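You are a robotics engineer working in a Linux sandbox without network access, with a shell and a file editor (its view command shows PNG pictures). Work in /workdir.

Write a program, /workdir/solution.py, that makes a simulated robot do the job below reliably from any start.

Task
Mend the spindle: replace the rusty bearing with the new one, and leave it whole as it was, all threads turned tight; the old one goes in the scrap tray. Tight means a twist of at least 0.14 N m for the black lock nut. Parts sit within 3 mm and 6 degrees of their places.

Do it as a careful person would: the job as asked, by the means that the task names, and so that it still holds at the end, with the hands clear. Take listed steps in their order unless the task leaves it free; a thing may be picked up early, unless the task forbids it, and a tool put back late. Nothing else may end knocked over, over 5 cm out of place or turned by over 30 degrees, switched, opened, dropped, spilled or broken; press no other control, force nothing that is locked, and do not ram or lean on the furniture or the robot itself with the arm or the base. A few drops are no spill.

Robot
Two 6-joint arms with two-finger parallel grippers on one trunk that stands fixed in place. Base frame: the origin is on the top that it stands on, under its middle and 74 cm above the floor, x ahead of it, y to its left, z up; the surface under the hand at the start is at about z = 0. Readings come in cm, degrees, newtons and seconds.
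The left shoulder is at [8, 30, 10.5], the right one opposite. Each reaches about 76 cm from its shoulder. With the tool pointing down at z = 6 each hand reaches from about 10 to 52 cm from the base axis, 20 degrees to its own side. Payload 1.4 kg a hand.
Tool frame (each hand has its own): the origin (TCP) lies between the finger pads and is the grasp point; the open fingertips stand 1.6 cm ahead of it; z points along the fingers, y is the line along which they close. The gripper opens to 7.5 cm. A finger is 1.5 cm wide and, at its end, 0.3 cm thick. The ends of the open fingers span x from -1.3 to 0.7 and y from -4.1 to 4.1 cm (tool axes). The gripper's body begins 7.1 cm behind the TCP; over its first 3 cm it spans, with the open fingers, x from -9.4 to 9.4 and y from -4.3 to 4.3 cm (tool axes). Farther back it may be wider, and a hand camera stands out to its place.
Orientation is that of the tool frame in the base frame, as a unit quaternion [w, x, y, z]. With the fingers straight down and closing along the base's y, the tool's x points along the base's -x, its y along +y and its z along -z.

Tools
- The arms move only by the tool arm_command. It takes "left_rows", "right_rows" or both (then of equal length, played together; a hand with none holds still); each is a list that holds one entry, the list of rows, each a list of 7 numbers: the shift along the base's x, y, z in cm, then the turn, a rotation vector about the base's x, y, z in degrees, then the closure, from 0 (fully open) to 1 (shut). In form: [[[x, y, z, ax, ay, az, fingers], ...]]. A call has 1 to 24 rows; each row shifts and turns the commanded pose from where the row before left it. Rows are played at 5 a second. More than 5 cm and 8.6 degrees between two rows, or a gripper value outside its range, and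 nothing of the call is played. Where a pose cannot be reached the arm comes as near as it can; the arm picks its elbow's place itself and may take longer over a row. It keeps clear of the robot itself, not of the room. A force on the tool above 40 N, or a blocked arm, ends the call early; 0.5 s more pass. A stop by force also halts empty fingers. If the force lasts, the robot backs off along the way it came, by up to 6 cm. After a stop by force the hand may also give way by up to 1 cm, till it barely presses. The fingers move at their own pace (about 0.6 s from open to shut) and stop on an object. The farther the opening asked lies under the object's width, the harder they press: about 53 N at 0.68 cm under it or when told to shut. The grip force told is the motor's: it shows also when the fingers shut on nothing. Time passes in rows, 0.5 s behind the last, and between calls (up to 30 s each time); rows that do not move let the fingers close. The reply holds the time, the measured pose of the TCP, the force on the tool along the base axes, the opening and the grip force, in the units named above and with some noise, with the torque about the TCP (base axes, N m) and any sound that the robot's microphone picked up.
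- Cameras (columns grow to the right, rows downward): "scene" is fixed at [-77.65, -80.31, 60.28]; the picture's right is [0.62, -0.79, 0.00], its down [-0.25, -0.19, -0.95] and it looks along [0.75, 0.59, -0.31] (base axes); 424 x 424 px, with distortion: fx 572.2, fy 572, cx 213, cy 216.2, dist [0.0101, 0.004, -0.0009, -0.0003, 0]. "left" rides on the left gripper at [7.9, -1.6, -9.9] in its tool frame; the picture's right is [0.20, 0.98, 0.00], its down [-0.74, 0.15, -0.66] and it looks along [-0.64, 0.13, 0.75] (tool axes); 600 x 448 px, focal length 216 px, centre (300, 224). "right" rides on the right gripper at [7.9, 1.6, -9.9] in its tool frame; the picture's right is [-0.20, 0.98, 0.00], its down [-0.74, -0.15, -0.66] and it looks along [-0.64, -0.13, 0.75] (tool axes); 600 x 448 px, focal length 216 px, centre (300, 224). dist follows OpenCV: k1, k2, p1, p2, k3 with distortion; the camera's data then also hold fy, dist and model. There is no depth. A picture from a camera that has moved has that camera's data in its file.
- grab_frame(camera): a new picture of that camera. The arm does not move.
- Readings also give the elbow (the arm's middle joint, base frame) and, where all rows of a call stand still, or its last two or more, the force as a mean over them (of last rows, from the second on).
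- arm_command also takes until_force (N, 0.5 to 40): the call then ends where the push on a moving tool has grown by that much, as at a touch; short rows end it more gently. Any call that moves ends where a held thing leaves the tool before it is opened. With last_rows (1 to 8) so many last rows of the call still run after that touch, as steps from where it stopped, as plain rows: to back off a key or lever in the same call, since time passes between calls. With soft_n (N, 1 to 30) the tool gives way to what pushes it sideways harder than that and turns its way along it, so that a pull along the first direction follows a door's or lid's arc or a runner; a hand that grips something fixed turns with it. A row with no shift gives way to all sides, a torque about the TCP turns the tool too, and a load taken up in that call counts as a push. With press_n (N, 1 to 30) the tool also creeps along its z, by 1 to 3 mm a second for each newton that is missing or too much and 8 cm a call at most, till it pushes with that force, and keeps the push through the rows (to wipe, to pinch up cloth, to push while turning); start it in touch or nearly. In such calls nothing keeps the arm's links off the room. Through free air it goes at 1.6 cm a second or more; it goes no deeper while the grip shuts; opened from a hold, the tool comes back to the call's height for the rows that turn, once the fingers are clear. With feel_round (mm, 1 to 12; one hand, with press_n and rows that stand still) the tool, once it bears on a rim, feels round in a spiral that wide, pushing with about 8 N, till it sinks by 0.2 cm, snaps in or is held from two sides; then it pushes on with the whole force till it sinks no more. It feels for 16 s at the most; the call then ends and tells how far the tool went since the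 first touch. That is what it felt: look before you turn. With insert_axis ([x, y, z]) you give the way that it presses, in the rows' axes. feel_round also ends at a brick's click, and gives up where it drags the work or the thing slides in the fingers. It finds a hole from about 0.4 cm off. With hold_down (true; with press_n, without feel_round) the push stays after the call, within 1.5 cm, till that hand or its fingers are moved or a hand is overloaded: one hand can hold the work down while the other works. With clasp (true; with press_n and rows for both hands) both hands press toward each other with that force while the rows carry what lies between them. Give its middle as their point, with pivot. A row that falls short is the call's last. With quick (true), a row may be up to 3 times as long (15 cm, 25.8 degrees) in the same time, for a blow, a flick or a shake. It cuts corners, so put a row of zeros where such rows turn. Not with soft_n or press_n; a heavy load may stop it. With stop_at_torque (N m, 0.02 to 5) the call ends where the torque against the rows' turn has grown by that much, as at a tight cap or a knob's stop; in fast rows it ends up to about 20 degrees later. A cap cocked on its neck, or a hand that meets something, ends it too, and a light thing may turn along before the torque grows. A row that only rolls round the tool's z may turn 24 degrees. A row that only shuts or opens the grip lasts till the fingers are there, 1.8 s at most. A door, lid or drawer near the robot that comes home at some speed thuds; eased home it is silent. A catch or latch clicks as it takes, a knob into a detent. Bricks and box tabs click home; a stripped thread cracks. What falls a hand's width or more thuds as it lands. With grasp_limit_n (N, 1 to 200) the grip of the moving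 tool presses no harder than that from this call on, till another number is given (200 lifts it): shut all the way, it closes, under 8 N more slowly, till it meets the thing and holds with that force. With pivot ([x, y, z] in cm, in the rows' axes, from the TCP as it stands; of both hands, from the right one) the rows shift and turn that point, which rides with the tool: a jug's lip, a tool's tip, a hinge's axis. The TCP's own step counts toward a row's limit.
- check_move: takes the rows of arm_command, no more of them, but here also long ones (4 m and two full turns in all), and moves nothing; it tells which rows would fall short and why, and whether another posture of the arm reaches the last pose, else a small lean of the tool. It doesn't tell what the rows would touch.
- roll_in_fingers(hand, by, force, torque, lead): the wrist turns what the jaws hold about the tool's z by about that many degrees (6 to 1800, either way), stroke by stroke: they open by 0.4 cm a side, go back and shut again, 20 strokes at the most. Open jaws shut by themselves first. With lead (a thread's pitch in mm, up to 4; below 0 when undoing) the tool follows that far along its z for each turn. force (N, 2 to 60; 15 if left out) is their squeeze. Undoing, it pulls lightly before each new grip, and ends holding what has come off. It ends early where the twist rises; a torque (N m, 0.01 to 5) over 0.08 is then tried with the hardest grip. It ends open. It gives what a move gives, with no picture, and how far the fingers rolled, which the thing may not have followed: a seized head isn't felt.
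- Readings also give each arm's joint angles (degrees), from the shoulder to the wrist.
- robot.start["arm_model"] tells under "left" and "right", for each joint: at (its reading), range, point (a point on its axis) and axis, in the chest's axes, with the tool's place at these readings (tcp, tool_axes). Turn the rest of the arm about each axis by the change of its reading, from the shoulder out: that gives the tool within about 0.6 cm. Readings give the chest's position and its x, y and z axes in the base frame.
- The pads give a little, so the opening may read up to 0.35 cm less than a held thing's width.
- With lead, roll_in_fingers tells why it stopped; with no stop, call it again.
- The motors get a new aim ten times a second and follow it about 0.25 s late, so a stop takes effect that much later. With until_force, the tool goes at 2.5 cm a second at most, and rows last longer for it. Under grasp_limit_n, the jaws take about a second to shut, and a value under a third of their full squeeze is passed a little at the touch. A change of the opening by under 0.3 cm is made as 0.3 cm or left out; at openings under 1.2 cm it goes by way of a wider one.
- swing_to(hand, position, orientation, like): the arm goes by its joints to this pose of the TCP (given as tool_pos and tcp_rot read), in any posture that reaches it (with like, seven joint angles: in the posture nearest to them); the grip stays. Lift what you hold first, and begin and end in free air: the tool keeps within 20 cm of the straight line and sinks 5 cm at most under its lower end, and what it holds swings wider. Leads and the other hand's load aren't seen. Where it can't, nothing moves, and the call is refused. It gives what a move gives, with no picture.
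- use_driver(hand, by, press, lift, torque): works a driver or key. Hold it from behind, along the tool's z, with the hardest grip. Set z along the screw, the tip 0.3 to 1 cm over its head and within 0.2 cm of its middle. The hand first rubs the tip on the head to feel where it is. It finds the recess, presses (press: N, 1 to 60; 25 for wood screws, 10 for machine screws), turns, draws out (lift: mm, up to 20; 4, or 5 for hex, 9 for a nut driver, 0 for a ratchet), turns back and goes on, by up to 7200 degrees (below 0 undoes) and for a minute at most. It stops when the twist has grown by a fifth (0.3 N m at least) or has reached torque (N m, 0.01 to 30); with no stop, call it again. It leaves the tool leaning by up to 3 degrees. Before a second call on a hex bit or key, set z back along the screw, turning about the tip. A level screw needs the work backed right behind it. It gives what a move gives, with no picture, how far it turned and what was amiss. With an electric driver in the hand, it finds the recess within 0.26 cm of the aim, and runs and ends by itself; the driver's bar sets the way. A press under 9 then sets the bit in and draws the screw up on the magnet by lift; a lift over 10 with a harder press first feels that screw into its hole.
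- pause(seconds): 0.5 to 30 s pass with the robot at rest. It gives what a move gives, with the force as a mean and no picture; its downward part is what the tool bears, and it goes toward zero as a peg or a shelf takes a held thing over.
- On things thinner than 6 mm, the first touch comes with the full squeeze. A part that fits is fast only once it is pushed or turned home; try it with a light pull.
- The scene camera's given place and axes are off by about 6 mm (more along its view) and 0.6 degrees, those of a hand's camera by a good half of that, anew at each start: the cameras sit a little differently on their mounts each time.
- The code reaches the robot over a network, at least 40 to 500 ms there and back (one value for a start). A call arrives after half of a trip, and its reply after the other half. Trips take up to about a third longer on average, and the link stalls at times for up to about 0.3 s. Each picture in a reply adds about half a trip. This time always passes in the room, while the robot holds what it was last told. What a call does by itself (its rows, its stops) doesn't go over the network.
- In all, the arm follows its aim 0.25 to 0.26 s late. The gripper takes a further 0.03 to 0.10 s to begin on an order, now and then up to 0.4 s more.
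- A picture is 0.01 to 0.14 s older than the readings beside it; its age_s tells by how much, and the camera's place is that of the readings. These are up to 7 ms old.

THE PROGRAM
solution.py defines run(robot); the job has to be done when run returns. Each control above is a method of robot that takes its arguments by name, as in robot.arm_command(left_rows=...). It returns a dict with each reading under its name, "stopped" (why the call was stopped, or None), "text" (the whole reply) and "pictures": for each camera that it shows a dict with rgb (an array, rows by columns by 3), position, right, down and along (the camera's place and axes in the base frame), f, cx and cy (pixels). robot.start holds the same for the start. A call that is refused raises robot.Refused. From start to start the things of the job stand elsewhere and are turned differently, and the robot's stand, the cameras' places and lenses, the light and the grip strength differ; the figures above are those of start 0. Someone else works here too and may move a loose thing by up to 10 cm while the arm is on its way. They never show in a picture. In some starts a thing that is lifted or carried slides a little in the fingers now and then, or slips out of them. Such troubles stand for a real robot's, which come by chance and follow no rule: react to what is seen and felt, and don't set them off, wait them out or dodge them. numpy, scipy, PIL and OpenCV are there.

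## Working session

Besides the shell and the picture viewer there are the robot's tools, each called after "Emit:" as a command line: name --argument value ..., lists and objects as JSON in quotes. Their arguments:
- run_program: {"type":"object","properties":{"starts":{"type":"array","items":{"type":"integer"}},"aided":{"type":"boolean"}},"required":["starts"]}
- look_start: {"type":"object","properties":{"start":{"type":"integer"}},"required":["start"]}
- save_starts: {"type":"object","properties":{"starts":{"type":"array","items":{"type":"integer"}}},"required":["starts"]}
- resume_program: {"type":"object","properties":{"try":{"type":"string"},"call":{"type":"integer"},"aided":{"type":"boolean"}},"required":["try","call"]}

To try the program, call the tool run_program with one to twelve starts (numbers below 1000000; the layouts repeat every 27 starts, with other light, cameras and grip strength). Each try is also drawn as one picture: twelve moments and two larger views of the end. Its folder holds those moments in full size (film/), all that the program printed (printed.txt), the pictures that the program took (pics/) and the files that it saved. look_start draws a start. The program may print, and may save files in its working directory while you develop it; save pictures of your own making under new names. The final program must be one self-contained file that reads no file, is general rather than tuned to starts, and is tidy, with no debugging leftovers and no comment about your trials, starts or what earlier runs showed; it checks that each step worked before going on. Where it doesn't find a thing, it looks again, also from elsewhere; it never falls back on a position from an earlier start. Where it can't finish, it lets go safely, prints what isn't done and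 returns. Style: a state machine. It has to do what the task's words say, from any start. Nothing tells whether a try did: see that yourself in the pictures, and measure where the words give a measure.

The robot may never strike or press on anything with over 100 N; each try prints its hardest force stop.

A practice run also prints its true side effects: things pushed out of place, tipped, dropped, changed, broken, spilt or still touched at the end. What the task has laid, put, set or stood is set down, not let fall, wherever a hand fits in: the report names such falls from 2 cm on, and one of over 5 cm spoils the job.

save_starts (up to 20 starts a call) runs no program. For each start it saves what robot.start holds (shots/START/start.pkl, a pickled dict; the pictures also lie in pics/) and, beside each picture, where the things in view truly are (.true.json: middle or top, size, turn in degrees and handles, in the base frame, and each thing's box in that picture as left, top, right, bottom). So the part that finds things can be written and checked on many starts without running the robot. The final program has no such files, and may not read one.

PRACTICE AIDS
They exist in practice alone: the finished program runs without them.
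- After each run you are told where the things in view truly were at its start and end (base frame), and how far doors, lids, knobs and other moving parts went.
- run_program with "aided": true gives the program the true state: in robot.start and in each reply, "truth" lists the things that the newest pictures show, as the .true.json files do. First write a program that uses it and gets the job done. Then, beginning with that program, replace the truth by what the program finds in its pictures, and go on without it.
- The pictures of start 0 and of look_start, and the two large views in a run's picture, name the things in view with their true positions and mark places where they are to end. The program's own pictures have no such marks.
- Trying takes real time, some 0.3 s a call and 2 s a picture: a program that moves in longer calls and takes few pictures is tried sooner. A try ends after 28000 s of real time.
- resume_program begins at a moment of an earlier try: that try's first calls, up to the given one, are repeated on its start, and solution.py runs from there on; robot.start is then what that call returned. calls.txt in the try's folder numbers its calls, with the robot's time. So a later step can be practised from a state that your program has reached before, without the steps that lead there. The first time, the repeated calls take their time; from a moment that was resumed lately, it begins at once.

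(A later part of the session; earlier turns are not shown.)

Emit:
run_program --starts '[0,1,2,3,5,6]' --aided true

```text
start 0: the program crashed; ended at 244 s after 128 calls; force stops 0; side effects: none; picture: runs/011_start0/film.png
truly, at the start (base frame, cm): new bearing middle [24.2, 21.0, 0.7], turned 67.0 degrees; steel spacer sleeve middle [14.0, -5.0, 9.3], turned -90.0 degrees; red bearing middle [14.0, -5.0, 10.6], turned -90.0 degrees; black flinger ring middle [14.0, -5.0, 11.7], turned -90.0 degrees; toothed pulley middle [14.0, -5.0, 12.9], turned -90.0 degrees; brass thrust collar middle [14.0, -5.0, 14.1], turned -90.0 degrees; black lock nut middle [14.0, -5.0, 15.2], turned -90.0 degrees; rusty bearing middle [14.0, -5.0, 7.9], turned -90.0 degrees; scrap top [21.0, -35.0, 0.4], turned -90.0 degrees; oil can middle [47.0, 40.0, 9.3], turned -90.0 degrees; scrap tray middle [21.0, -35.0, 1.5], turned -90.0 degrees; leaflet middle [44.6, -13.8, 13.3], turned -106.0 degrees; yellow-marked valve body middle [34.5, -53.0, 2.5], turned -90.0 degrees
truly, at the end (base frame, cm): new bearing middle [24.2, 21.0, 0.7], turned 67.0 degrees; steel spacer sleeve middle [14.0, -5.0, 9.3], turned -90.0 degrees; red bearing middle [14.0, -5.0, 10.6], turned -90.0 degrees; black flinger ring middle [14.0, -5.0, 11.7], turned -90.0 degrees; toothed pulley middle [14.0, -5.0, 12.9], turned -90.0 degrees; brass thrust collar middle [14.0, -5.0, 14.1], turned -90.0 degrees; black lock nut middle [14.0, -5.0, 16.1], turned -90.0 degrees; rusty bearing middle [14.0, -5.0, 7.9], turned -90.0 degrees; scrap top [21.0, -35.0, 0.4], turned -90.0 degrees; oil can middle [47.0, 40.0, 9.3], turned -90.0 degrees; leaflet middle [44.6, -13.8, 13.3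], turned -106.0 degrees; scrap tray middle [21.0, -35.0, 1.5], turned -90.0 degrees
.0   
turned t 193.4 p [-0.03 -0.22 17.17] lag [ 0.18 -0.31  0.07] q6 -99.97 lag6 -0.08 F [-0.3  4.1  1.7] Tz -0.04 w 3.67 26.0   
   TRUTH [14.0, -5.0, 16.1] -33.0 1
pulled 0.15 t 195.2 p [-0.03 -0.13 17.33] lag [0.1  0.15 0.42] q6 -99.92 lag6 -0.12 F [-2.3 -2.9  0. ] Tz -0.01 w 3.67 25.9   
   TRUTH [14.0, -5.0, 16.2] -33.0 1
ready t 202.9 p [-0.01  0.02 17.16] lag [0.02 0.41 0.29] q6 100.81 lag6 -0.01 F [-0.4 -0.1  0.5] Tz 0.0 w 5.17 0.0   
turned t 207.7 p [-0.03 -0.19 17.31] lag [-0.06 -0.3  -0.04] q6 -99.64 lag6 -0.40 F [0.4 3.4 3.9] Tz -0.06 w 3.66 20.6   
   TRUTH [14.0, -5.0, 16.1] -171.0 1
pulled 0.24 t 209.4 p [ 0.01 -0.1  17.55] lag [0.01 0.27 0.3 ] q6 -100.00 lag6 -0.05 F [-1.5 -3.4 -4.8] Tz -0.06 w 3.66 20.2   
   TRUTH [14.0, -4.9, 16.3] -171.0 1
ready t 217.1 p [-0.04 -0.14 17.21] lag [-0.12  0.33  0.31] q6 100.98 lag6 -0.18 F [-1.1 -2.2 -2.5] Tz -0.01 w 5.16 0.0   
turned t 221.9 p [-0.02 -0.22 17.35] lag [-0.07 -0.27  0.02] q6 -99.62 lag6 -0.43 F [0.3 4.1 3.2] Tz -0.09 w 3.6 20.7   
   TRUTH [14.0, -5.0, 16.1] 48.0 1
pulled 0.23 t 223.8 p [ 0.   -0.11 17.58] lag [0.04 0.4  0.32] q6 -99.72 lag6 -0.32 F [-0.8 -3.3 -4. ] Tz -0.05 w 3.6 20.1   
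   TRUTH [14.0, -4.9, 16.3] 48.0 1
ready t 231.5 p [ 0.07  0.   17.37] lag [-0.19  0.23  0.22] q6 101.20 lag6 0.57 F [-1.  -1.2 -1.9] Tz -0.03 w 5.2 0.0   
turned t 236.3 p [ 0.06 -0.23 17.49] lag [ 0.1  -0.31  0.02] q6 -99.83 lag6 -0.21 F [-1.   4.1  4. ] Tz -0.06 w 3.68 25.0   
   TRUTH [14.0, -5.0, 16.1] -90.0 1
pulled 0.22 t 238.1 p [ 0.09 -0.15 17.71] lag [0.11 0.37 0.36] q6 -100.19 lag6 0.14 F [-1.7 -1.8 -2.8] Tz -0.04 w 3.68 25.5   
   TRUTH [14.0, -5.0, 16.3] -90.0 1
CHECKPOINT free 128
Traceback (most recent call last):
  File "solution.py", line 631, in run
    try: experiment(Counted(robot))
         ~~~~~~~~~~^^^^^^^^^^^^^^^^
  File "solution.py", line 690, in experiment
    a.slide(a.facing(S+[0,0,17.9],0,W));brief(a,'up',S);snap(a,'up')
    ~~~~~~~^^^^^^^^^^^^^^^^^^^^^^^^^^^^
  File "solution.py", line 519, in slide
    return self.follow(self.line(goal), pace, **options)
                       ~~~~~~~~~^^^^^^
  File "solution.py", line 499, in line
    raise Trouble("a pose is out of the %s arm's reach" % self.hand)
<run_path>.Trouble: a pose is out of the right arm's reach

start 1: the program ran to its end; ended at 66 s after 58 calls; force stops 0; side effects: sp nut is still touched; picture: runs/011_start1/film.png
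truly, at the start (base frame, cm): new bearing middle [7.5, 8.2, 0.7], turned 159.0 degrees; steel spacer sleeve middle [14.0, -5.0, 9.3], turned -90.0 degrees; red bearing middle [14.0, -5.0, 10.6], turned -90.0 degrees; black flinger ring middle [14.0, -5.0, 11.7], turned -90.0 degrees; toothed pulley middle [14.0, -5.0, 12.9], turned -90.0 degrees; brass thrust collar middle [14.0, -5.0, 14.1], turned -90.0 degrees; black lock nut middle [14.0, -5.0, 15.2], turned -90.0 degrees; rusty bearing middle [14.0, -5.0, 7.9], turned -90.0 degrees; scrap top [21.0, -35.0, 0.4], turned -90.0 degrees; oil can middle [47.0, 40.0, 9.3], turned -90.0 degrees; scrap tray middle [21.0, -35.0, 1.5], turned -90.0 degrees; leaflet middle [45.0, -8.4, 13.3], turned -102.0 degrees; yellow-marked valve body middle [34.5, -53.0, 2.5], turned -90.0 degrees
truly, at the end (base frame, cm): new bearing middle [7.5, 8.2, 0.7], turned 159.0 degrees; steel spacer sleeve middle [14.0, -5.0, 9.3], turned -90.0 degrees; red bearing middle [14.0, -5.0, 10.6], turned -90.0 degrees; black flinger ring middle [14.0, -5.0, 11.7], turned -90.0 degrees; toothed pulley middle [14.0, -5.0, 12.9], turned -90.0 degrees; brass thrust collar middle [14.0, -5.0, 14.1], turned -90.0 degrees; black lock nut middle [14.0, -5.0, 15.2], turned -87.0 degrees; rusty bearing middle [14.0, -5.0, 7.9], turned -90.0 degrees; scrap top [21.0, -35.0, 0.4], turned -90.0 degrees; oil can middle [47.0, 40.0, 9.3], turned -90.0 degrees; leaflet middle [45.0, -8.4, 13.3], turned -102.0 degrees; scrap tray middle [21.0, -35.0, 1.5], turned -90.0 degrees
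 lag [ 0.15 -0.02 -0.01] q6 8.03 lag6 5.12 F [-0.4  4.2  3.2] Tz 0.92 w 3.66 55.4   
   yaw -90.0
cw -13 t 41.6 p [ 0.02 -0.1  15.88] lag [-0.02 -0.42  0.1 ] q6 9.07 lag6 4.94 F [1.4 5.3 4.2] Tz 0.85 w 3.66 55.6   
cw -14 t 42.7 p [ 0.01 -0.09 15.86] lag [0.15 0.03 0.06] q6 9.80 lag6 5.06 F [-2.  -3.  -0.6] Tz 0.84 w 3.66 55.7   
cw -17 t 43.9 p [ 0.04 -0.05 15.87] lag [ 0.09 -0.01  0.06] q6 13.19 lag6 4.25 F [-1.  -0.2 -0.1] Tz 0.71 w 3.66 56.2   
   yaw -90.0
cw -20 t 45.6 p [ 0.05  0.03 15.86] lag [-0.1  -0.01  0.08] q6 16.78 lag6 3.25 F [-0.1  3.8  1.9] Tz 0.51 w 3.65 56.0   
cw -23 t 46.9 p [ 0.09 -0.07 15.86] lag [-0.07 -0.47  0.09] q6 20.85 lag6 1.77 F [1.8 7.9 5.1] Tz 0.15 w 3.6 54.5   
cw -26 t 48.1 p [ 0.03 -0.06 15.85] lag [-0.24 -0.29  0.14] q6 22.82 lag6 2.40 F [1.3 6.2 4.1] Tz 0.34 w 3.58 53.4   
   yaw -90.0
cw -29 t 49.7 p [ 0.05 -0.09 15.86] lag [-0.23 -0.22  0.25] q6 23.78 lag6 4.04 F [0.3 2.8 0.2] Tz 0.6 w 3.56 52.8   
cw -32 t 50.9 p [ 0.07 -0.08 15.85] lag [-0.31 -0.35  0.13] q6 25.24 lag6 5.19 F [2.8 4.8 2.1] Tz 0.88 w 3.58 52.7   
cw -35 t 52.1 p [ 0.09 -0.08 15.86] lag [-0.34 -0.34  0.12] q6 26.71 lag6 6.34 F [2.1 5.4 3.6] Tz 1.1 w 3.58 53.7   
   yaw -90.0
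cw -38 t 53.7 p [ 0.12 -0.06 15.86] lag [-0.37 -0.36  0.12] q6 28.62 lag6 7.05 F [3.7 5.  2.6] Tz 1.15 w 3.6 54.4   
cw -41 t 54.9 p [ 0.21 -0.02 15.86] lag [-0.46 -0.4   0.12] q6 32.33 lag6 5.97 F [3.8 5.5 3.1] Tz 0.97 w 3.63 55.9   
cw -44 t 56.1 p [ 0.34  0.02 15.85] lag [-0.59 -0.43  0.13] q6 35.57 lag6 5.38 F [2.7 3.6 2.6] Tz 0.83 w 3.65 55.6   
   yaw -90.0
cw -47 t 57.6 p [ 0.45  0.05 15.85] lag [-0.7  -0.46  0.13] q6 41.17 lag6 2.43 F [4.6 4.5 4.7] Tz 0.4 w 3.58 52.6   
cw -50 t 58.9 p [ 0.55  0.04 15.86] lag [-0.8  -0.45  0.12] q6 43.23 lag6 3.04 F [3.6 3.1 2.9] Tz 0.46 w 3.54 51.3   
cw -53 t 60.0 p [ 0.67 -0.02 15.84] lag [-0.92 -0.39  0.13] q6 45.24 lag6 3.72 F [4.2 5.  2. ] Tz 0.58 w 3.53 50.8   
   yaw -90.0
cw -56 t 61.6 p [ 0.78  0.01 15.85] lag [-1.04 -0.41  0.12] q6 47.11 lag6 4.53 F [5.1 3.7 3.5] Tz 0.65 w 3.53 51.1   
cw -59 t 63.8 p [ 2.65  0.11 15.63] lag [0. 0. 0.] q6 52.76 lag6 0.00 F [-0.6 -0.9 -0.5] Tz 0.01 w 0.0 43.0 stopped in row 2 (right hand): the held thing left the tool; the commanded pose is now the measured one stopped in row 2 (right hand): the held thing left the tool; the commanded pose is now the measured one 
cw -62 t 65.0 p [ 2.04 -0.1  15.7 ] lag [-2.51 -0.22  0.27] q6 55.54 lag6 1.54 F [10.8  2.6  4.1] Tz 0.09 w 0.0 42.6   
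   yaw -87.0

start 2: the program ran to its end; ended at 90 s after 56 calls; force stops 0; side effects: sp nut is still touched; picture: runs/011_start2/film.png
truly, at the start (base frame, cm): new bearing middle [5.1, 15.5, 0.7], turned 68.0 degrees; steel spacer sleeve middle [14.0, -5.0, 9.3], turned -90.0 degrees; red bearing middle [14.0, -5.0, 10.6], turned -90.0 degrees; black flinger ring middle [14.0, -5.0, 11.7], turned -90.0 degrees; toothed pulley middle [14.0, -5.0, 12.9], turned -90.0 degrees; brass thrust collar middle [14.0, -5.0, 14.1], turned -90.0 degrees; black lock nut middle [14.0, -5.0, 15.2], turned -90.0 degrees; rusty bearing middle [14.0, -5.0, 7.9], turned -90.0 degrees; scrap top [21.0, -35.0, 0.4], turned -90.0 degrees; oil can middle [47.0, 40.0, 9.3], turned -90.0 degrees; scrap tray middle [21.0, -35.0, 1.5], turned -90.0 degrees; yellow-marked valve body middle [34.5, -53.0, 2.5], turned -90.0 degrees; leaflet middle [43.7, 6.1, 13.3], turned -95.0 degrees
truly, at the end (base frame, cm): new bearing middle [5.1, 15.5, 0.7], turned 68.0 degrees; steel spacer sleeve middle [14.0, -5.0, 9.3], turned -90.0 degrees; red bearing middle [14.0, -5.0, 10.6], turned -90.0 degrees; black flinger ring middle [14.0, -5.0, 11.7], turned -90.0 degrees; toothed pulley middle [14.0, -5.0, 12.9], turned -90.0 degrees; brass thrust collar middle [14.0, -5.0, 14.1], turned -90.0 degrees; black lock nut middle [14.0, -5.0, 15.2], turned -35.0 degrees; rusty bearing middle [14.0, -5.0, 7.9], turned -90.0 degrees; scrap top [21.0, -35.0, 0.4], turned -90.0 degrees; oil can middle [47.0, 40.0, 9.3], turned -90.0 degrees; leaflet middle [43.7, 6.1, 13.3], turned -95.0 degrees; scrap tray middle [21.0, -35.0, 1.5], turned -90.0 degrees
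 -3.26 lag6 -2.06 F [0.5 1.9 0.3] Tz -0.32 w 3.57 53.6   
   yaw -85.0
ccw 11 t 34.1 p [-0.09  0.05 15.91] lag [ 0.01 -0.51  0.06] q6 -3.92 lag6 -2.26 F [0.4 3.8 2.1] Tz -0.27 w 3.57 54.0   
ccw 12 t 35.3 p [-0.09  0.05 15.92] lag [ 0.01 -0.51  0.05] q6 -4.96 lag6 -2.08 F [1.1 4.5 1. ] Tz -0.37 w 3.57 54.4   
   yaw -83.0
ccw 13 t 36.8 p [-0.09  0.04 15.92] lag [ 0.01 -0.52  0.06] q6 -5.77 lag6 -2.13 F [0.7 2.8 1.2] Tz -0.33 w 3.57 53.6   
ccw 14 t 37.9 p [-0.1   0.06 15.92] lag [ 0.03 -0.51  0.05] q6 -6.85 lag6 -1.90 F [2.  5.1 3.4] Tz -0.29 w 3.57 54.4   
   yaw -81.0
stop t 48.3 p [-0.07  0.13 15.91] lag [0. 0. 0.] q6 -12.71 lag6 0.00 F [0.  0.7 1.8] Tz -0.11 w 3.57 54.1 stopped in row 15 (right hand): the torque grew by the amount asked; the commanded pose is now the measured one stopped in row 15 (right hand): the torque grew by the amount asked; the commanded pose is now the measured one 
   yaw -74.0
after 19.3 t 49.8 p [-0.07  0.11 15.91] lag [-0.    0.02 -0.  ] q6 -12.72 lag6 0.01 F [ 0.2  0.7 -0.2] Tz -0.03 w 3.57 53.7   
   yaw -33.0
stop t 60.3 p [-0.05  0.11 15.91] lag [0. 0. 0.] q6 -7.34 lag6 0.00 F [0.2 0.2 0. ] Tz -0.08 w 3.57 54.1 stopped in row 18 (right hand): the torque grew by the amount asked; the commanded pose is now the measured one stopped in row 18 (right hand): the torque grew by the amount asked; the commanded pose is now the measured one 
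   yaw -81.0
after 13.0 t 61.8 p [-0.05  0.1  15.91] lag [-0.    0.01 -0.  ] q6 -7.34 lag6 0.01 F [ 0.2  0.9 -0.6] Tz -0.07 w 3.57 53.8   
   yaw -34.0
stop t 72.3 p [-0.05  0.11 15.9 ] lag [0. 0. 0.] q6 -8.72 lag6 0.00 F [1.2 0.9 0.9] Tz -0.12 w 3.57 54.3 stopped in row 18 (right hand): the torque grew by the amount asked; the commanded pose is now the measured one stopped in row 18 (right hand): the torque grew by the amount asked; the commanded pose is now the measured one 
   yaw -79.0
after 14.6 t 73.8 p [-0.05  0.11 15.9 ] lag [ 0.  0. -0.] q6 -8.66 lag6 -0.06 F [-0.3  1.3  0. ] Tz -0.13 w 3.57 54.1   
   yaw -34.0
stop t 85.5 p [ 0.02  0.03 15.88] lag [0. 0. 0.] q6 0.40 lag6 0.00 F [-0.1  0.2 -0.2] Tz 0.0 w 3.57 53.8 stopped in row 21 (right hand): the torque grew by the amount asked; the commanded pose is now the measured one stopped in row 21 (right hand): the torque grew by the amount asked; the commanded pose is now the measured one 
   yaw -90.0
after 3.7 t 87.0 p [ 0.02  0.03 15.88] lag [-0.01  0.    0.  ] q6 0.52 lag6 -0.12 F [-0.1 -0.5  0.3] Tz 0.04 w 3.57 54.2   
   yaw -35.0

start 3: the program ran to its end; ended at 60 s after 56 calls; force stops 0; side effects: sp nut is still touched; picture: runs/011_start3/film.png
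truly, at the start (base frame, cm): new bearing middle [4.9, 14.9, 0.7], turned -21.0 degrees; steel spacer sleeve middle [14.0, 5.0, 9.3], turned -90.0 degrees; red bearing middle [14.0, 5.0, 10.6], turned -90.0 degrees; black flinger ring middle [14.0, 5.0, 11.7], turned -90.0 degrees; toothed pulley middle [14.0, 5.0, 12.9], turned -90.0 degrees; brass thrust collar middle [14.0, 5.0, 14.1], turned -90.0 degrees; black lock nut middle [14.0, 5.0, 15.2], turned -90.0 degrees; rusty bearing middle [14.0, 5.0, 7.9], turned -90.0 degrees; scrap top [21.0, -25.0, 0.4], turned -90.0 degrees; scrap tray middle [21.0, -25.0, 1.5], turned -90.0 degrees; yellow-marked valve body middle [34.5, -43.0, 2.5], turned -90.0 degrees; oil can middle [47.0, 50.0, 9.3], turned -90.0 degrees; leaflet middle [40.8, -3.0, 13.3], turned -82.0 degrees
truly, at the end (base frame, cm): new bearing middle [4.9, 14.9, 0.7], turned -21.0 degrees; steel spacer sleeve middle [14.0, 5.0, 9.3], turned -90.0 degrees; red bearing middle [14.0, 5.0, 10.6], turned -90.0 degrees; black flinger ring middle [14.0, 5.0, 11.7], turned -90.0 degrees; toothed pulley middle [14.0, 5.0, 12.9], turned -90.0 degrees; brass thrust collar middle [14.0, 5.0, 14.1], turned -90.0 degrees; black lock nut middle [14.0, 5.0, 15.2], turned -79.0 degrees; rusty bearing middle [14.0, 5.0, 7.9], turned -90.0 degrees; scrap top [21.0, -25.0, 0.4], turned -90.0 degrees; scrap tray middle [21.0, -25.0, 1.5], turned -90.0 degrees; yellow-marked valve body middle [34.5, -43.0, 2.5], turned -90.0 degrees; leaflet middle [40.8, -3.0, 13.3], turned -82.0 degrees
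g6 -5.26 F [ 1.2 -3.   2.8] Tz 0.89 w 3.55 57.0   
   yaw -90.0
cw -13 t 37.5 p [-0.1  -0.04 15.91] lag [0.01 0.53 0.07] q6 -4.68 lag6 -5.84 F [ 0.6 -4.   1.6] Tz 0.93 w 3.55 57.0   
cw -14 t 38.7 p [-0.1  -0.05 15.91] lag [0.01 0.55 0.07] q6 -5.07 lag6 -6.31 F [ 2.1 -4.8  1. ] Tz 1.02 w 3.57 56.6   
cw -17 t 39.9 p [-0.09 -0.06 15.92] lag [0.   0.56 0.06] q6 -6.63 lag6 -7.33 F [ 3.2 -3.9  2.5] Tz 1.25 w 3.59 56.9   
   yaw -90.0
cw -20 t 41.3 p [-0.11 -0.13 15.94] lag [0.02 0.62 0.04] q6 -9.33 lag6 -7.22 F [ 0.7 -1.4  0.7] Tz 1.11 w 3.62 57.3   
cw -23 t 42.5 p [-0.15 -0.27 15.94] lag [-0.2   0.69  0.01] q6 -12.95 lag6 -6.19 F [ 1.2 -4.2  1.4] Tz 1.01 w 3.64 57.0   
cw -26 t 43.6 p [-0.17 -0.5  15.96] lag [0.09 0.99 0.03] q6 -18.89 lag6 -2.84 F [-0.4 -6.   3.1] Tz 0.41 w 3.59 56.5   
   yaw -90.0
cw -29 t 45.1 p [-0.22 -0.6  15.95] lag [0.15 1.09 0.03] q6 -21.27 lag6 -3.06 F [-0.8 -4.9  2.3] Tz 0.42 w 3.55 56.4   
cw -32 t 46.2 p [-0.25 -0.66 15.92] lag [0.18 1.15 0.06] q6 -23.43 lag6 -3.51 F [-0.2 -6.1  3.3] Tz 0.53 w 3.54 57.1   
cw -35 t 47.4 p [-0.31 -0.72 15.98] lag [0.24 1.2  0.  ] q6 -25.09 lag6 -4.47 F [ 1.  -6.1  3.6] Tz 0.66 w 3.54 56.9   
   yaw -90.0
cw -38 t 48.8 p [-0.34 -0.81 15.98] lag [ 0.28  1.29 -0.01] q6 -27.25 lag6 -4.93 F [-0.7 -5.7  3.6] Tz 0.73 w 3.54 56.7   
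cw -41 t 50.5 p [-0.91 -2.77 15.85] lag [0. 0. 0.] q6 -33.27 lag6 0.00 F [-0.2 -0.9  0.6] Tz 0.0 w 0.0 42.9 stopped in row 2 (left hand): the held thing left the tool; the commanded pose is now the measured one stopped in row 2 (left hand): the held thing left the tool; the commanded pose is now the measured one 
cw -44 t 51.7 p [-0.61 -2.12 15.93] lag [0.77 2.68 0.05] q6 -36.77 lag6 -0.69 F [ -2.6 -10.    5.5] Tz 0.05 w 0.0 43.1   
   yaw -79.0
cw -47 t 53.1 p [-0.64 -2.11 15.92] lag [0.8  2.67 0.05] q6 -39.19 lag6 -0.93 F [-1.8 -9.1  4.7] Tz 0.09 w 0.0 43.5   
cw -50 t 54.2 p [-0.69 -2.11 15.92] lag [0.85 2.66 0.05] q6 -42.08 lag6 -0.71 F [-2.6 -9.2  4.6] Tz 0.09 w 0.0 43.6   
cw -53 t 55.4 p [-0.72 -2.11 15.91] lag [ 0.89  2.63 -0.08] q6 -44.76 lag6 -0.70 F [-2.6 -7.5  4.1] Tz 0.1 w 0.0 43.6   
   yaw -79.0
cw -56 t 56.9 p [-0.73 -2.11 15.95] lag [0.9  2.66 0.02] q6 -47.75 lag6 -0.40 F [-1.5 -9.2  3. ] Tz 0.06 w 0.0 43.3   
cw -59 t 58.0 p [-0.78 -2.11 15.94] lag [ 0.95  2.62 -0.16] q6 -50.16 lag6 -0.70 F [-2.8 -7.3  4. ] Tz 0.09 w 0.0 43.5   
cw -62 t 59.2 p [-0.81 -2.09 15.94] lag [0.98 2.64 0.03] q6 -53.18 lag6 -0.41 F [-2.8 -8.2  4.7] Tz 0.05 w 0.0 43.6   
   yaw -79.0

start 5: the program ran to its end; ended at 135 s after 79 calls; force stops 0; side effects: sp nut is still touched; picture: runs/011_start5/film.png
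truly, at the start (base frame, cm): new bearing middle [17.4, 18.2, 0.7], turned 57.0 degrees; steel spacer sleeve middle [14.0, 5.0, 9.3], turned -90.0 degrees; red bearing middle [14.0, 5.0, 10.6], turned -90.0 degrees; black flinger ring middle [14.0, 5.0, 11.7], turned -90.0 degrees; toothed pulley middle [14.0, 5.0, 12.9], turned -90.0 degrees; brass thrust collar middle [14.0, 5.0, 14.1], turned -90.0 degrees; black lock nut middle [14.0, 5.0, 15.2], turned -90.0 degrees; rusty bearing middle [14.0, 5.0, 7.9], turned -90.0 degrees; scrap top [21.0, -25.0, 0.4], turned -90.0 degrees; yellow-marked valve body middle [34.5, -43.0, 2.5], turned -90.0 degrees; oil can middle [47.0, 50.0, 9.3], turned -90.0 degrees; scrap tray middle [21.0, -25.0, 1.5], turned -90.0 degrees; leaflet middle [45.5, 0.4, 13.3], turned -92.0 degrees
truly, at the end (base frame, cm): new bearing middle [17.4, 18.2, 0.7], turned 57.0 degrees; steel spacer sleeve middle [14.0, 5.0, 9.3], turned -90.0 degrees; red bearing middle [14.0, 5.0, 10.6], turned -90.0 degrees; black flinger ring middle [14.0, 5.0, 11.7], turned -90.0 degrees; toothed pulley middle [14.0, 5.0, 12.9], turned -90.0 degrees; brass thrust collar middle [14.0, 5.0, 14.1], turned -90.0 degrees; black lock nut middle [10.5, 4.9, 17.2], turned 174.0 degrees; rusty bearing middle [14.0, 5.0, 7.9], turned -90.0 degrees; scrap top [21.0, -25.0, 0.4], turned -90.0 degrees; yellow-marked valve body middle [34.5, -43.0, 2.5], turned -90.0 degrees; scrap tray middle [21.0, -25.0, 1.5], turned -90.0 degrees; leaflet middle [45.5, 0.4, 13.3], turned -92.0 degrees
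g6 -0.88 F [-0.7  3.5 -2.6] Tz 0.0 w 5.21 0.1   
turned t 63.9 p [-0.17  0.04 16.27] lag [-0.28  0.3   0.07] q6 97.29 lag6 0.49 F [ 1.7 -3.8  1.8] Tz -0.1 w 3.69 20.3   
   TRUTH [14.0, 5.0, 15.6] -88.0 0
ready t 67.6 p [-0.03  0.13 16.28] lag [-0.02  0.34  0.07] q6 -103.11 lag6 -0.87 F [ 1.7 -2.7  2.1] Tz 0.04 w 5.21 0.0   
turned t 72.3 p [-0.14  0.13 16.22] lag [-0.31  0.21  0.21] q6 97.55 lag6 0.22 F [ 2.5 -4.2  1.2] Tz -0.07 w 3.72 20.1   
   TRUTH [14.0, 5.0, 15.7] 132.0 0
ready t 78.1 p [-0.02  0.04 16.39] lag [ 0.05 -0.4   0.1 ] q6 -103.39 lag6 0.10 F [ 1.1 -1.5  1.1] Tz -0.06 w 5.21 0.0   
turned t 82.7 p [-0.1   0.12 16.31] lag [-0.17  0.31  0.16] q6 97.26 lag6 0.51 F [ 2.  -2.9  1.9] Tz -0.07 w 3.61 15.8   
   TRUTH [14.0, 5.0, 15.8] -8.0 0
ready t 88.6 p [-0.05  0.05 16.54] lag [-0.1  -0.43 -0.  ] q6 -103.47 lag6 -0.66 F [ 0.   3.6 -1.9] Tz 0.0 w 5.21 0.0   
turned t 93.2 p [-0.17  0.09 16.5 ] lag [-0.24  0.26  0.11] q6 97.93 lag6 -0.15 F [ 3.9 -4.8  5.6] Tz -0.1 w 3.69 20.0   
   TRUTH [14.0, 5.0, 15.9] -149.0 0
pulled -0.01 t 94.7 p [-0.21  0.2  16.49] lag [-0.07 -0.12  0.55] q6 97.80 lag6 -0.02 F [-1.8  3.2 -7.4] Tz 0.0 w 3.69 19.8   
   TRUTH [14.0, 5.0, 15.9] -149.0 0
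ready t 100.6 p [-0.03  0.1  16.69] lag [-0.19 -0.06 -0.19] q6 -103.44 lag6 -0.92 F [ 1.6 -2.1  0.6] Tz 0.0 w 5.17 0.0   
turned t 105.3 p [-0.19  0.1  16.65] lag [-0.25  0.24  0.06] q6 96.96 lag6 0.82 F [ 2.4 -3.3  1.5] Tz -0.07 w 3.72 19.8   
   TRUTH [14.0, 5.0, 16.0] 71.0 0
pulled 0.03 t 106.7 p [-0.16  0.19 16.68] lag [-0.14 -0.15  0.5 ] q6 96.94 lag6 0.45 F [-1.7  3.  -2.1] Tz -0.06 w 3.72 20.0   
   TRUTH [14.0, 5.0, 16.0] 71.0 0
ready t 113.8 p [ 0.01  0.12 16.71] lag [-0.03 -0.58 -0.01] q6 -103.48 lag6 -0.32 F [-0.7  1.3 -2.3] Tz -0.03 w 5.21 0.0   
turned t 118.4 p [-0.11  0.16 16.75] lag [-0.34  0.18  0.05] q6 97.54 lag6 0.24 F [ 2.7 -3.1  0.3] Tz -0.03 w 3.61 15.9   
   TRUTH [14.0, 5.0, 16.2] -67.0 0
pulled 0.35 t 119.9 p [-0.19  0.29 17.1 ] lag [-0.12 -0.22  0.21] q6 98.03 lag6 -0.25 F [-1.4  3.5 -2.5] Tz -0.02 w 3.61 15.9   
   TRUTH [14.0, 5.1, 16.5] -67.0 1
CHECKPOINT free 66
up t 121.6 p [-0.04  0.13 17.53] lag [-0.16 -0.2   0.45] q6 97.04 lag6 -0.13 F [-1.5  2.7 -4.1] Tz 0.01 w 3.61 16.3   
up t 125.8 p [ 0.18  0.17 17.81] lag [-0.06 -0.36  0.07] q6 -2.91 lag6 -0.62 F [-0.1  2.7 -2.1] Tz 0.04 w 3.61 15.9   
{'name': 'black lock nut', 'centre': [14.3, 5.1, 17.1], 'size': [3.8, 3.8, 1.2], 'yaw': -177.0, 'tilt': 0, 'foot_top_z': [16.5, 17.7]}
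CHECKPOINT up 71

start 6: the program ran to its end; ended at 78 s after 57 calls; force stops 0; side effects: none; picture: runs/011_start6/film.png
truly, at the start (base frame, cm): new bearing middle [20.1, 17.6, 0.7], turned 180.0 degrees; steel spacer sleeve middle [14.0, -5.0, 9.3], turned -90.0 degrees; red bearing middle [14.0, -5.0, 10.6], turned -90.0 degrees; black flinger ring middle [14.0, -5.0, 11.7], turned -90.0 degrees; toothed pulley middle [14.0, -5.0, 12.9], turned -90.0 degrees; brass thrust collar middle [14.0, -5.0, 14.1], turned -90.0 degrees; black lock nut middle [14.0, -5.0, 15.2], turned -90.0 degrees; rusty bearing middle [14.0, -5.0, 7.9], turned -90.0 degrees; scrap top [21.0, -35.0, 0.4], turned -90.0 degrees; oil can middle [47.0, 40.0, 9.3], turned -90.0 degrees; scrap tray middle [21.0, -35.0, 1.5], turned -90.0 degrees; yellow-marked valve body middle [34.5, -53.0, 2.5], turned -90.0 degrees; leaflet middle [45.5, -4.2, 13.3], turned -82.0 degrees
truly, at the end (base frame, cm): new bearing middle [20.1, 17.6, 0.7], turned 180.0 degrees; steel spacer sleeve middle [14.0, -5.0, 9.3], turned -90.0 degrees; red bearing middle [14.0, -5.0, 10.6], turned -90.0 degrees; black flinger ring middle [14.0, -5.0, 11.7], turned -90.0 degrees; toothed pulley middle [14.0, -5.0, 12.9], turned -90.0 degrees; brass thrust collar middle [14.0, -5.0, 14.1], turned -90.0 degrees; black lock nut middle [14.0, -5.0, 15.2], turned -90.0 degrees; rusty bearing middle [14.0, -5.0, 7.9], turned -90.0 degrees; oil can middle [47.0, 40.0, 9.3], turned -90.0 degrees; leaflet middle [45.5, -4.2, 13.3], turned -82.0 degrees; scrap tray middle [21.0, -35.0, 1.5], turned -90.0 degrees
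4  0.2  15.86] lag [ 0.09  0.35 -0.03] q6 4.05 lag6 -0.47 F [-0.7 -2.  -0.5] Tz -0.07 w 3.63 7.6   
cw -4 t 40.4 p [ 0.01 -0.02 15.88] lag [ 0.04 -0.53  0.08] q6 6.64 lag6 1.22 F [-0.2  2.9  0.7] Tz 0.18 w 3.66 4.9   
cw -8 t 41.6 p [ 0.03  0.02 15.87] lag [-0.01 -0.54  0.1 ] q6 9.99 lag6 1.30 F [0.4 1.5 1.6] Tz 0.18 w 3.72 7.5   
cw -12 t 42.7 p [ 0.13  0.07 15.89] lag [-0.1  -0.6   0.07] q6 13.48 lag6 1.24 F [1.2 4.3 1.9] Tz 0.18 w 3.72 8.4   
cw -16 t 43.9 p [ 0.22  0.14 15.87] lag [-0.2  -0.69  0.09] q6 17.35 lag6 0.79 F [-0.7  6.   2.1] Tz 0.08 w 3.69 6.0   
cw -20 t 45.0 p [ 0.3   0.25 15.88] lag [-0.53 -0.7   0.1 ] q6 20.63 lag6 0.96 F [2.2 2.7 2. ] Tz 0.1 w 3.66 4.1   
cw -24 t 46.1 p [ 0.4   0.29 15.86] lag [-0.63 -0.73  0.11] q6 23.91 lag6 1.12 F [1.5 2.  0.5] Tz 0.11 w 3.63 2.8   
   yaw -90.0
grip 8 t 52.6 p [-0.17  0.13 16.02] lag [-0.05 -0.08 -0.1 ] q6 3.81 lag6 -0.23 F [ 0.2 -1.3  0.5] Tz 0.01 w 3.63 11.0   
cw -4 t 54.2 p [ 0.06  0.13 16.01] lag [ 0.16 -0.19 -0.14] q6 6.31 lag6 1.55 F [-0.1  4.3  4.3] Tz 0.26 w 3.63 10.7   
cw -8 t 55.9 p [ 0.12  0.17 15.99] lag [ 0.08 -0.26 -0.12] q6 9.72 lag6 1.56 F [0.1 4.  3.3] Tz 0.19 w 3.69 9.3   
cw -12 t 57.0 p [ 0.18  0.16 16.  ] lag [-0.14 -0.7  -0.06] q6 13.03 lag6 1.69 F [0.3 3.3 2.5] Tz 0.17 w 3.69 11.2   
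cw -16 t 58.2 p [ 0.31  0.24 15.99] lag [-0.27 -0.77 -0.1 ] q6 17.03 lag6 1.12 F [1.7 4.3 3.8] Tz 0.09 w 3.63 7.2   
cw -20 t 59.4 p [ 0.34  0.33 15.98] lag [-0.56 -0.75 -0.12] q6 20.26 lag6 1.33 F [2.2 4.4 3.8] Tz 0.13 w 3.56 5.2   
cw -24 t 60.5 p [ 0.45  0.37 15.97] lag [-0.68 -0.81  0.01] q6 23.59 lag6 1.45 F [2.6 5.2 3.9] Tz 0.12 w 3.56 3.6   
   yaw -90.0
grip 12 t 66.3 p [-0.15  0.03 15.98] lag [-0.06  0.01 -0.06] q6 3.77 lag6 -0.19 F [-0.3 -1.3 -0.6] Tz -0.05 w 3.63 9.2   
cw -4 t 67.4 p [ 0.03  0.08 15.98] lag [ 0.18 -0.13 -0.11] q6 6.55 lag6 1.31 F [-0.9  4.3  4.3] Tz 0.21 w 3.66 10.2   
cw -8 t 68.7 p [ 0.06  0.15 15.93] lag [-0.11 -0.12 -0.05] q6 9.74 lag6 1.55 F [0.8 4.1 4.7] Tz 0.18 w 3.69 12.0   
cw -12 t 69.8 p [ 0.13  0.1  15.92] lag [-0.04 -0.51 -0.34] q6 13.23 lag6 1.48 F [-2.2 -2.4 -1. ] Tz 0.21 w 3.69 12.3   
cw -16 t 71.0 p [ 0.19  0.23 15.92] lag [-0.38 -0.59 -0.37] q6 17.47 lag6 0.68 F [ 0.3 -1.9  0.5] Tz 0.17 w 3.63 8.6   
cw -20 t 72.6 p [ 0.33  0.3  15.95] lag [-0.56 -0.74  0.03] q6 20.61 lag6 0.98 F [1.6 5.6 3.1] Tz 0.12 w 3.56 14.0   
cw -24 t 73.8 p [ 0.45  0.34 15.94] lag [-0.69 -0.78  0.03] q6 23.72 lag6 1.31 F [1.9 5.5 3.7] Tz 0.19 w 3.53 13.1   
   yaw -90.0
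```

```bash
cd /workdir; ls runs; for s in 1 2 6; do echo == $s; grep -v fit runs/011_start$s/printed.txt | cut -c1-200; done
```

```text
002_start1
004_start0
005_start0
006_start0
007_start1
007_start11
007_start15
007_start4
007_start5
007_start8
008_start0
009_start0
010_start0
011_start0
011_start1
011_start2
011_start3
011_start5
011_start6
== 1
CHECKPOINT at 17
cw -1 t 25.5 p [-0.01 -0.02 15.9 ] lag [ 0.13 -0.06  0.11] q6 2.51 lag6 1.17 F [ 0.7 -0.3  0. ] Tz 0.22 w 3.62 55.0   
cw -2 t 26.7 p [-0.   -0.02 15.89] lag [ 0.1  -0.03  0.04] q6 2.64 lag6 1.90 F [-1.5 -1.3 -0.2] Tz 0.35 w 3.62 55.9   
cw -3 t 27.9 p [-0.02 -0.02 15.89] lag [-0.04  0.02  0.04] q6 2.66 lag6 2.75 F [-1.  -1.7 -1.1] Tz 0.51 w 3.62 56.0   
   yaw -90.0
cw -4 t 29.6 p [-0.02 -0.01 15.89] lag [-0.03  0.02  0.05] q6 2.62 lag6 3.65 F [-1.5 -1.4 -0.4] Tz 0.72 w 3.61 55.5   
cw -5 t 30.7 p [ 0.03 -0.07 15.87] lag [ 0.17 -0.02  0.06] q6 2.72 lag6 4.40 F [-3.7 -4.6  0.1] Tz 0.77 w 3.62 55.9   
cw -6 t 32.0 p [ 0.04 -0.06 15.86] lag [ 0.16 -0.01  0.08] q6 2.75 lag6 5.23 F [-3.  -3.1  0.7] Tz 0.91 w 3.62 55.1   
   yaw -90.0
cw -7 t 33.6 p [ 0.01 -0.04 15.87] lag [-0.07  0.05  0.08] q6 2.73 lag6 6.11 F [-1.7  0.2  0.5] Tz 1.03 w 3.62 55.6   
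cw -8 t 34.8 p [ 0.   -0.04 15.87] lag [-0.05  0.04  0.1 ] q6 3.35 lag6 6.35 F [-2.  -1.5  0.5] Tz 1.02 w 3.62 56.0   
cw -9 t 35.9 p [ 0.06 -0.09 15.87] lag [ 0.14 -0.01  0.12] q6 4.64 lag6 5.92 F [-2.6 -4.6  0.1] Tz 1.0 w 3.63 55.9   
   yaw -90.0
cw -10 t 37.5 p [ 0.08  0.01 15.88] lag [ 0.12 -0.06 -0.01] q6 5.52 lag6 5.90 F [-0.3  3.7  3.1] Tz 0.96 w 3.64 56.4   
cw -11 t 38.7 p [ 0.03 -0.07 15.9 ] lag [-0.01 -0.48  0.06] q6 6.88 lag6 5.40 F [1.2 8.1 4.6] Tz 0.94 w 3.65 55.8   
cw -12 t 39.9 p [ 0.06 -0.04 15.88] lag [ 0.15 -0.02 -0.01] q6 8.03 lag6 5.12 F [-0.4  4.2  3.2] Tz 0.92 w 3.66 55.4   
   yaw -90.0
cw -13 t 41.6 p [ 0.02 -0.1  15.88] lag [-0.02 -0.42  0.1 ] q6 9.07 lag6 4.94 F [1.4 5.3 4.2] Tz 0.85 w 3.66 55.6   
cw -14 t 42.7 p [ 0.01 -0.09 15.86] lag [0.15 0.03 0.06] q6 9.80 lag6 5.06 F [-2.  -3.  -0.6] Tz 0.84 w 3.66 55.7   
cw -17 t 43.9 p [ 0.04 -0.05 15.87] lag [ 0.09 -0.01  0.06] q6 13.19 lag6 4.25 F [-1.  -0.2 -0.1] Tz 0.71 w 3.66 56.2   
   yaw -90.0
cw -20 t 45.6 p [ 0.05  0.03 15.86] lag [-0.1  -0.01  0.08] q6 16.78 lag6 3.25 F [-0.1  3.8  1.9] Tz 0.51 w 3.65 56.0   
cw -23 t 46.9 p [ 0.09 -0.07 15.86] lag [-0.07 -0.47  0.09] q6 20.85 lag6 1.77 F [1.8 7.9 5.1] Tz 0.15 w 3.6 54.5   
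cw -26 t 48.1 p [ 0.03 -0.06 15.85] lag [-0.24 -0.29  0.14] q6 22.82 lag6 2.40 F [1.3 6.2 4.1] Tz 0.34 w 3.58 53.4   
   yaw -90.0
cw -29 t 49.7 p [ 0.05 -0.09 15.86] lag [-0.23 -0.22  0.25] q6 23.78 lag6 4.04 F [0.3 2.8 0.2] Tz 0.6 w 3.56 52.8   
cw -32 t 50.9 p [ 0.07 -0.08 15.85] lag [-0.31 -0.35  0.13] q6 25.24 lag6 5.19 F [2.8 4.8 2.1] Tz 0.88 w 3.58 52.7   
cw -35 t 52.1 p [ 0.09 -0.08 15.86] lag [-0.34 -0.34  0.12] q6 26.71 lag6 6.34 F [2.1 5.4 3.6] Tz 1.1 w 3.58 53.7   
   yaw -90.0
cw -38 t 53.7 p [ 0.12 -0.06 15.86] lag [-0.37 -0.36  0.12] q6 28.62 lag6 7.05 F [3.7 5.  2.6] Tz 1.15 w 3.6 54.4   
cw -41 t 54.9 p [ 0.21 -0.02 15.86] lag [-0.46 -0.4   0.12] q6 32.33 lag6 5.97 F [3.8 5.5 3.1] Tz 0.97 w 3.63 55.9   
cw -44 t 56.1 p [ 0.34  0.02 15.85] lag [-0.59 -0.43  0.13] q6 35.57 lag6 5.38 F [2.7 3.6 2.6] Tz 0.83 w 3.65 55.6   
   yaw -90.0
cw -47 t 57.6 p [ 0.45  0.05 15.85] lag [-0.7  -0.46  0.13] q6 41.17 lag6 2.43 F [4.6 4.5 4.7] Tz 0.4 w 3.58 52.6   
cw -50 t 58.9 p [ 0.55  0.04 15.86] lag [-0.8  -0.45  0.12] q6 43.23 lag6 3.04 F [3.6 3.1 2.9] Tz 0.46 w 3.54 51.3   
cw -53 t 60.0 p [ 0.67 -0.02 15.84] lag [-0.92 -0.39  0.13] q6 45.24 lag6 3.72 F [4.2 5.  2. ] Tz 0.58 w 3.53 50.8   
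   yaw -90.0
cw -56 t 61.6 p [ 0.78  0.01 15.85] lag [-1.04 -0.41  0.12] q6 47.11 lag6 4.53 F [5.1 3.7 3.5] Tz 0.65 w 3.53 51.1   
cw -59 t 63.8 p [ 2.65  0.11 15.63] lag [0. 0. 0.] q6 52.76 lag6 0.00 F [-0.6 -0.9 -0.5] Tz 0.01 w 0.0 43.0 stopped in row 2 (right hand): the held thing left the tool; the commanded pose is now the m
cw -62 t 65.0 p [ 2.04 -0.1  15.7 ] lag [-2.51 -0.22  0.27] q6 55.54 lag6 1.54 F [10.8  2.6  4.1] Tz 0.09 w 0.0 42.6   
   yaw -87.0
== 2
CHECKPOINT at 13
ccw 1 t 20.8 p [ 0.01  0.1  15.86] lag [-0.1  -0.06  0.02] q6 2.71 lag6 -0.37 F [2.1 4.4 4. ] Tz -0.01 w 3.57 55.2   
ccw 2 t 21.9 p [-0.02  0.02 15.87] lag [-0.06 -0.02  0.06] q6 2.55 lag6 -1.04 F [-1.3 -3.7 -0.3] Tz -0.1 w 3.57 54.4   
   yaw -90.0
ccw 3 t 23.4 p [-0.08  0.07 15.88] lag [-0.13 -0.02  0.05] q6 2.21 lag6 -1.55 F [-0.3 -3.3  0.1] Tz -0.21 w 3.57 54.9   
ccw 4 t 24.6 p [-0.08  0.06 15.88] lag [-0.12 -0.01  0.04] q6 1.58 lag6 -1.77 F [-1.2 -3.6  0.9] Tz -0.31 w 3.57 54.6   
   yaw -90.0
ccw 5 t 26.1 p [-0.09  0.07 15.88] lag [-0.09 -0.03  0.04] q6 1.07 lag6 -2.11 F [-1.4 -4.2  0.5] Tz -0.32 w 3.57 54.5   
ccw 6 t 27.2 p [-0.05  0.06 15.89] lag [ 0.09 -0.09  0.05] q6 0.19 lag6 -2.08 F [-0.8 -4.4  0. ] Tz -0.33 w 3.57 54.8   
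   yaw -88.0
ccw 7 t 28.8 p [-0.06  0.05 15.89] lag [ 0.1  -0.1   0.06] q6 -0.96 lag6 -1.78 F [-2.4 -3.9  0.3] Tz -0.32 w 3.57 54.1   
ccw 8 t 29.9 p [-0.05  0.07 15.9 ] lag [-0.04 -0.55  0.07] q6 -1.32 lag6 -2.28 F [3. 5. 3.] Tz -0.36 w 3.57 54.6   
   yaw -87.0
ccw 9 t 31.4 p [-0.11  0.05 15.91] lag [-0.25 -0.47  0.06] q6 -2.42 lag6 -2.04 F [0.8 2.7 1.3] Tz -0.33 w 3.57 54.8   
ccw 10 t 32.6 p [-0.08  0.04 15.91] lag [-0.01 -0.52  0.06] q6 -3.26 lag6 -2.06 F [0.5 1.9 0.3] Tz -0.32 w 3.57 53.6   
   yaw -85.0
ccw 11 t 34.1 p [-0.09  0.05 15.91] lag [ 0.01 -0.51  0.06] q6 -3.92 lag6 -2.26 F [0.4 3.8 2.1] Tz -0.27 w 3.57 54.0   
ccw 12 t 35.3 p [-0.09  0.05 15.92] lag [ 0.01 -0.51  0.05] q6 -4.96 lag6 -2.08 F [1.1 4.5 1. ] Tz -0.37 w 3.57 54.4   
   yaw -83.0
ccw 13 t 36.8 p [-0.09  0.04 15.92] lag [ 0.01 -0.52  0.06] q6 -5.77 lag6 -2.13 F [0.7 2.8 1.2] Tz -0.33 w 3.57 53.6   
ccw 14 t 37.9 p [-0.1   0.06 15.92] lag [ 0.03 -0.51  0.05] q6 -6.85 lag6 -1.90 F [2.  5.1 3.4] Tz -0.29 w 3.57 54.4   
   yaw -81.0
stop t 48.3 p [-0.07  0.13 15.91] lag [0. 0. 0.] q6 -12.71 lag6 0.00 F [0.  0.7 1.8] Tz -0.11 w 3.57 54.1 stopped in row 15 (right hand): the torque grew by the amount asked; the commanded pose is now
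   yaw -74.0
after 19.3 t 49.8 p [-0.07  0.11 15.91] lag [-0.    0.02 -0.  ] q6 -12.72 lag6 0.01 F [ 0.2  0.7 -0.2] Tz -0.03 w 3.57 53.7   
   yaw -33.0
stop t 60.3 p [-0.05  0.11 15.91] lag [0. 0. 0.] q6 -7.34 lag6 0.00 F [0.2 0.2 0. ] Tz -0.08 w 3.57 54.1 stopped in row 18 (right hand): the torque grew by the amount asked; the commanded pose is now 
   yaw -81.0
after 13.0 t 61.8 p [-0.05  0.1  15.91] lag [-0.    0.01 -0.  ] q6 -7.34 lag6 0.01 F [ 0.2  0.9 -0.6] Tz -0.07 w 3.57 53.8   
   yaw -34.0
stop t 72.3 p [-0.05  0.11 15.9 ] lag [0. 0. 0.] q6 -8.72 lag6 0.00 F [1.2 0.9 0.9] Tz -0.12 w 3.57 54.3 stopped in row 18 (right hand): the torque grew by the amount asked; the commanded pose is now 
   yaw -79.0
after 14.6 t 73.8 p [-0.05  0.11 15.9 ] lag [ 0.  0. -0.] q6 -8.66 lag6 -0.06 F [-0.3  1.3  0. ] Tz -0.13 w 3.57 54.1   
   yaw -34.0
stop t 85.5 p [ 0.02  0.03 15.88] lag [0. 0. 0.] q6 0.40 lag6 0.00 F [-0.1  0.2 -0.2] Tz 0.0 w 3.57 53.8 stopped in row 21 (right hand): the torque grew by the amount asked; the commanded pose is now 
   yaw -90.0
after 3.7 t 87.0 p [ 0.02  0.03 15.88] lag [-0.01  0.    0.  ] q6 0.52 lag6 -0.12 F [-0.1 -0.5  0.3] Tz 0.04 w 3.57 54.2   
   yaw -35.0
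== 6
CHECKPOINT at 17
grip 3 t 25.4 p [-0.08 -0.04 15.93] lag [ 0.05  0.09 -0.37] q6 3.66 lag6 -0.15 F [-0.2 -1.   0.9] Tz 0.02 w 3.66 2.3   
cw -4 t 26.6 p [ 0.   -0.05 15.88] lag [ 0.23  0.08 -0.37] q6 7.10 lag6 0.75 F [-1.1  0.8  0.3] Tz 0.14 w 3.69 5.1   
cw -8 t 27.7 p [-0.07 -0.12 15.91] lag [-0.    0.13  0.03] q6 10.27 lag6 1.01 F [-2.  -1.4 -2.2] Tz 0.15 w 3.72 6.2   
cw -12 t 29.4 p [-0.02  0.   15.92] lag [ 0.16  0.5  -0.09] q6 13.62 lag6 1.10 F [-0.1 -2.5 -2.3] Tz 0.14 w 3.75 5.1   
cw -16 t 30.5 p [ 0.04 -0.01 15.92] lag [-0.07  0.05 -0.04] q6 17.04 lag6 1.11 F [1.  3.3 2.3] Tz 0.12 w 3.75 4.6   
cw -20 t 31.6 p [ 0.08  0.02 15.9 ] lag [-0.13  0.03 -0.01] q6 20.76 lag6 0.83 F [-0.2  1.5  0.5] Tz 0.08 w 3.72 4.5   
cw -24 t 32.8 p [ 0.06 -0.12 15.96] lag [-0.28 -0.33  0.01] q6 24.22 lag6 0.82 F [2.2 8.  4.5] Tz 0.04 w 3.69 2.0   
   yaw -90.0
grip 5 t 38.8 p [-0.14  0.2  15.86] lag [ 0.09  0.35 -0.03] q6 4.05 lag6 -0.47 F [-0.7 -2.  -0.5] Tz -0.07 w 3.63 7.6   
cw -4 t 40.4 p [ 0.01 -0.02 15.88] lag [ 0.04 -0.53  0.08] q6 6.64 lag6 1.22 F [-0.2  2.9  0.7] Tz 0.18 w 3.66 4.9   
cw -8 t 41.6 p [ 0.03  0.02 15.87] lag [-0.01 -0.54  0.1 ] q6 9.99 lag6 1.30 F [0.4 1.5 1.6] Tz 0.18 w 3.72 7.5   
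cw -12 t 42.7 p [ 0.13  0.07 15.89] lag [-0.1  -0.6   0.07] q6 13.48 lag6 1.24 F [1.2 4.3 1.9] Tz 0.18 w 3.72 8.4   
cw -16 t 43.9 p [ 0.22  0.14 15.87] lag [-0.2  -0.69  0.09] q6 17.35 lag6 0.79 F [-0.7  6.   2.1] Tz 0.08 w 3.69 6.0   
cw -20 t 45.0 p [ 0.3   0.25 15.88] lag [-0.53 -0.7   0.1 ] q6 20.63 lag6 0.96 F [2.2 2.7 2. ] Tz 0.1 w 3.66 4.1   
cw -24 t 46.1 p [ 0.4   0.29 15.86] lag [-0.63 -0.73  0.11] q6 23.91 lag6 1.12 F [1.5 2.  0.5] Tz 0.11 w 3.63 2.8   
   yaw -90.0
grip 8 t 52.6 p [-0.17  0.13 16.02] lag [-0.05 -0.08 -0.1 ] q6 3.81 lag6 -0.23 F [ 0.2 -1.3  0.5] Tz 0.01 w 3.63 11.0   
cw -4 t 54.2 p [ 0.06  0.13 16.01] lag [ 0.16 -0.19 -0.14] q6 6.31 lag6 1.55 F [-0.1  4.3  4.3] Tz 0.26 w 3.63 10.7   
cw -8 t 55.9 p [ 0.12  0.17 15.99] lag [ 0.08 -0.26 -0.12] q6 9.72 lag6 1.56 F [0.1 4.  3.3] Tz 0.19 w 3.69 9.3   
cw -12 t 57.0 p [ 0.18  0.16 16.  ] lag [-0.14 -0.7  -0.06] q6 13.03 lag6 1.69 F [0.3 3.3 2.5] Tz 0.17 w 3.69 11.2   
cw -16 t 58.2 p [ 0.31  0.24 15.99] lag [-0.27 -0.77 -0.1 ] q6 17.03 lag6 1.12 F [1.7 4.3 3.8] Tz 0.09 w 3.63 7.2   
cw -20 t 59.4 p [ 0.34  0.33 15.98] lag [-0.56 -0.75 -0.12] q6 20.26 lag6 1.33 F [2.2 4.4 3.8] Tz 0.13 w 3.56 5.2   
cw -24 t 60.5 p [ 0.45  0.37 15.97] lag [-0.68 -0.81  0.01] q6 23.59 lag6 1.45 F [2.6 5.2 3.9] Tz 0.12 w 3.56 3.6   
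   yaw -90.0
grip 12 t 66.3 p [-0.15  0.03 15.98] lag [-0.06  0.01 -0.06] q6 3.77 lag6 -0.19 F [-0.3 -1.3 -0.6] Tz -0.05 w 3.63 9.2   
cw -4 t 67.4 p [ 0.03  0.08 15.98] lag [ 0.18 -0.13 -0.11] q6 6.55 lag6 1.31 F [-0.9  4.3  4.3] Tz 0.21 w 3.66 10.2   
cw -8 t 68.7 p [ 0.06  0.15 15.93] lag [-0.11 -0.12 -0.05] q6 9.74 lag6 1.55 F [0.8 4.1 4.7] Tz 0.18 w 3.69 12.0   
cw -12 t 69.8 p [ 0.13  0.1  15.92] lag [-0.04 -0.51 -0.34] q6 13.23 lag6 1.48 F [-2.2 -2.4 -1. ] Tz 0.21 w 3.69 12.3   
cw -16 t 71.0 p [ 0.19  0.23 15.92] lag [-0.38 -0.59 -0.37] q6 17.47 lag6 0.68 F [ 0.3 -1.9  0.5] Tz 0.17 w 3.63 8.6   
cw -20 t 72.6 p [ 0.33  0.3  15.95] lag [-0.56 -0.74  0.03] q6 20.61 lag6 0.98 F [1.6 5.6 3.1] Tz 0.12 w 3.56 14.0   
cw -24 t 73.8 p [ 0.45  0.34 15.94] lag [-0.69 -0.78  0.03] q6 23.72 lag6 1.31 F [1.9 5.5 3.7] Tz 0.19 w 3.53 13.1   
   yaw -90.0
```

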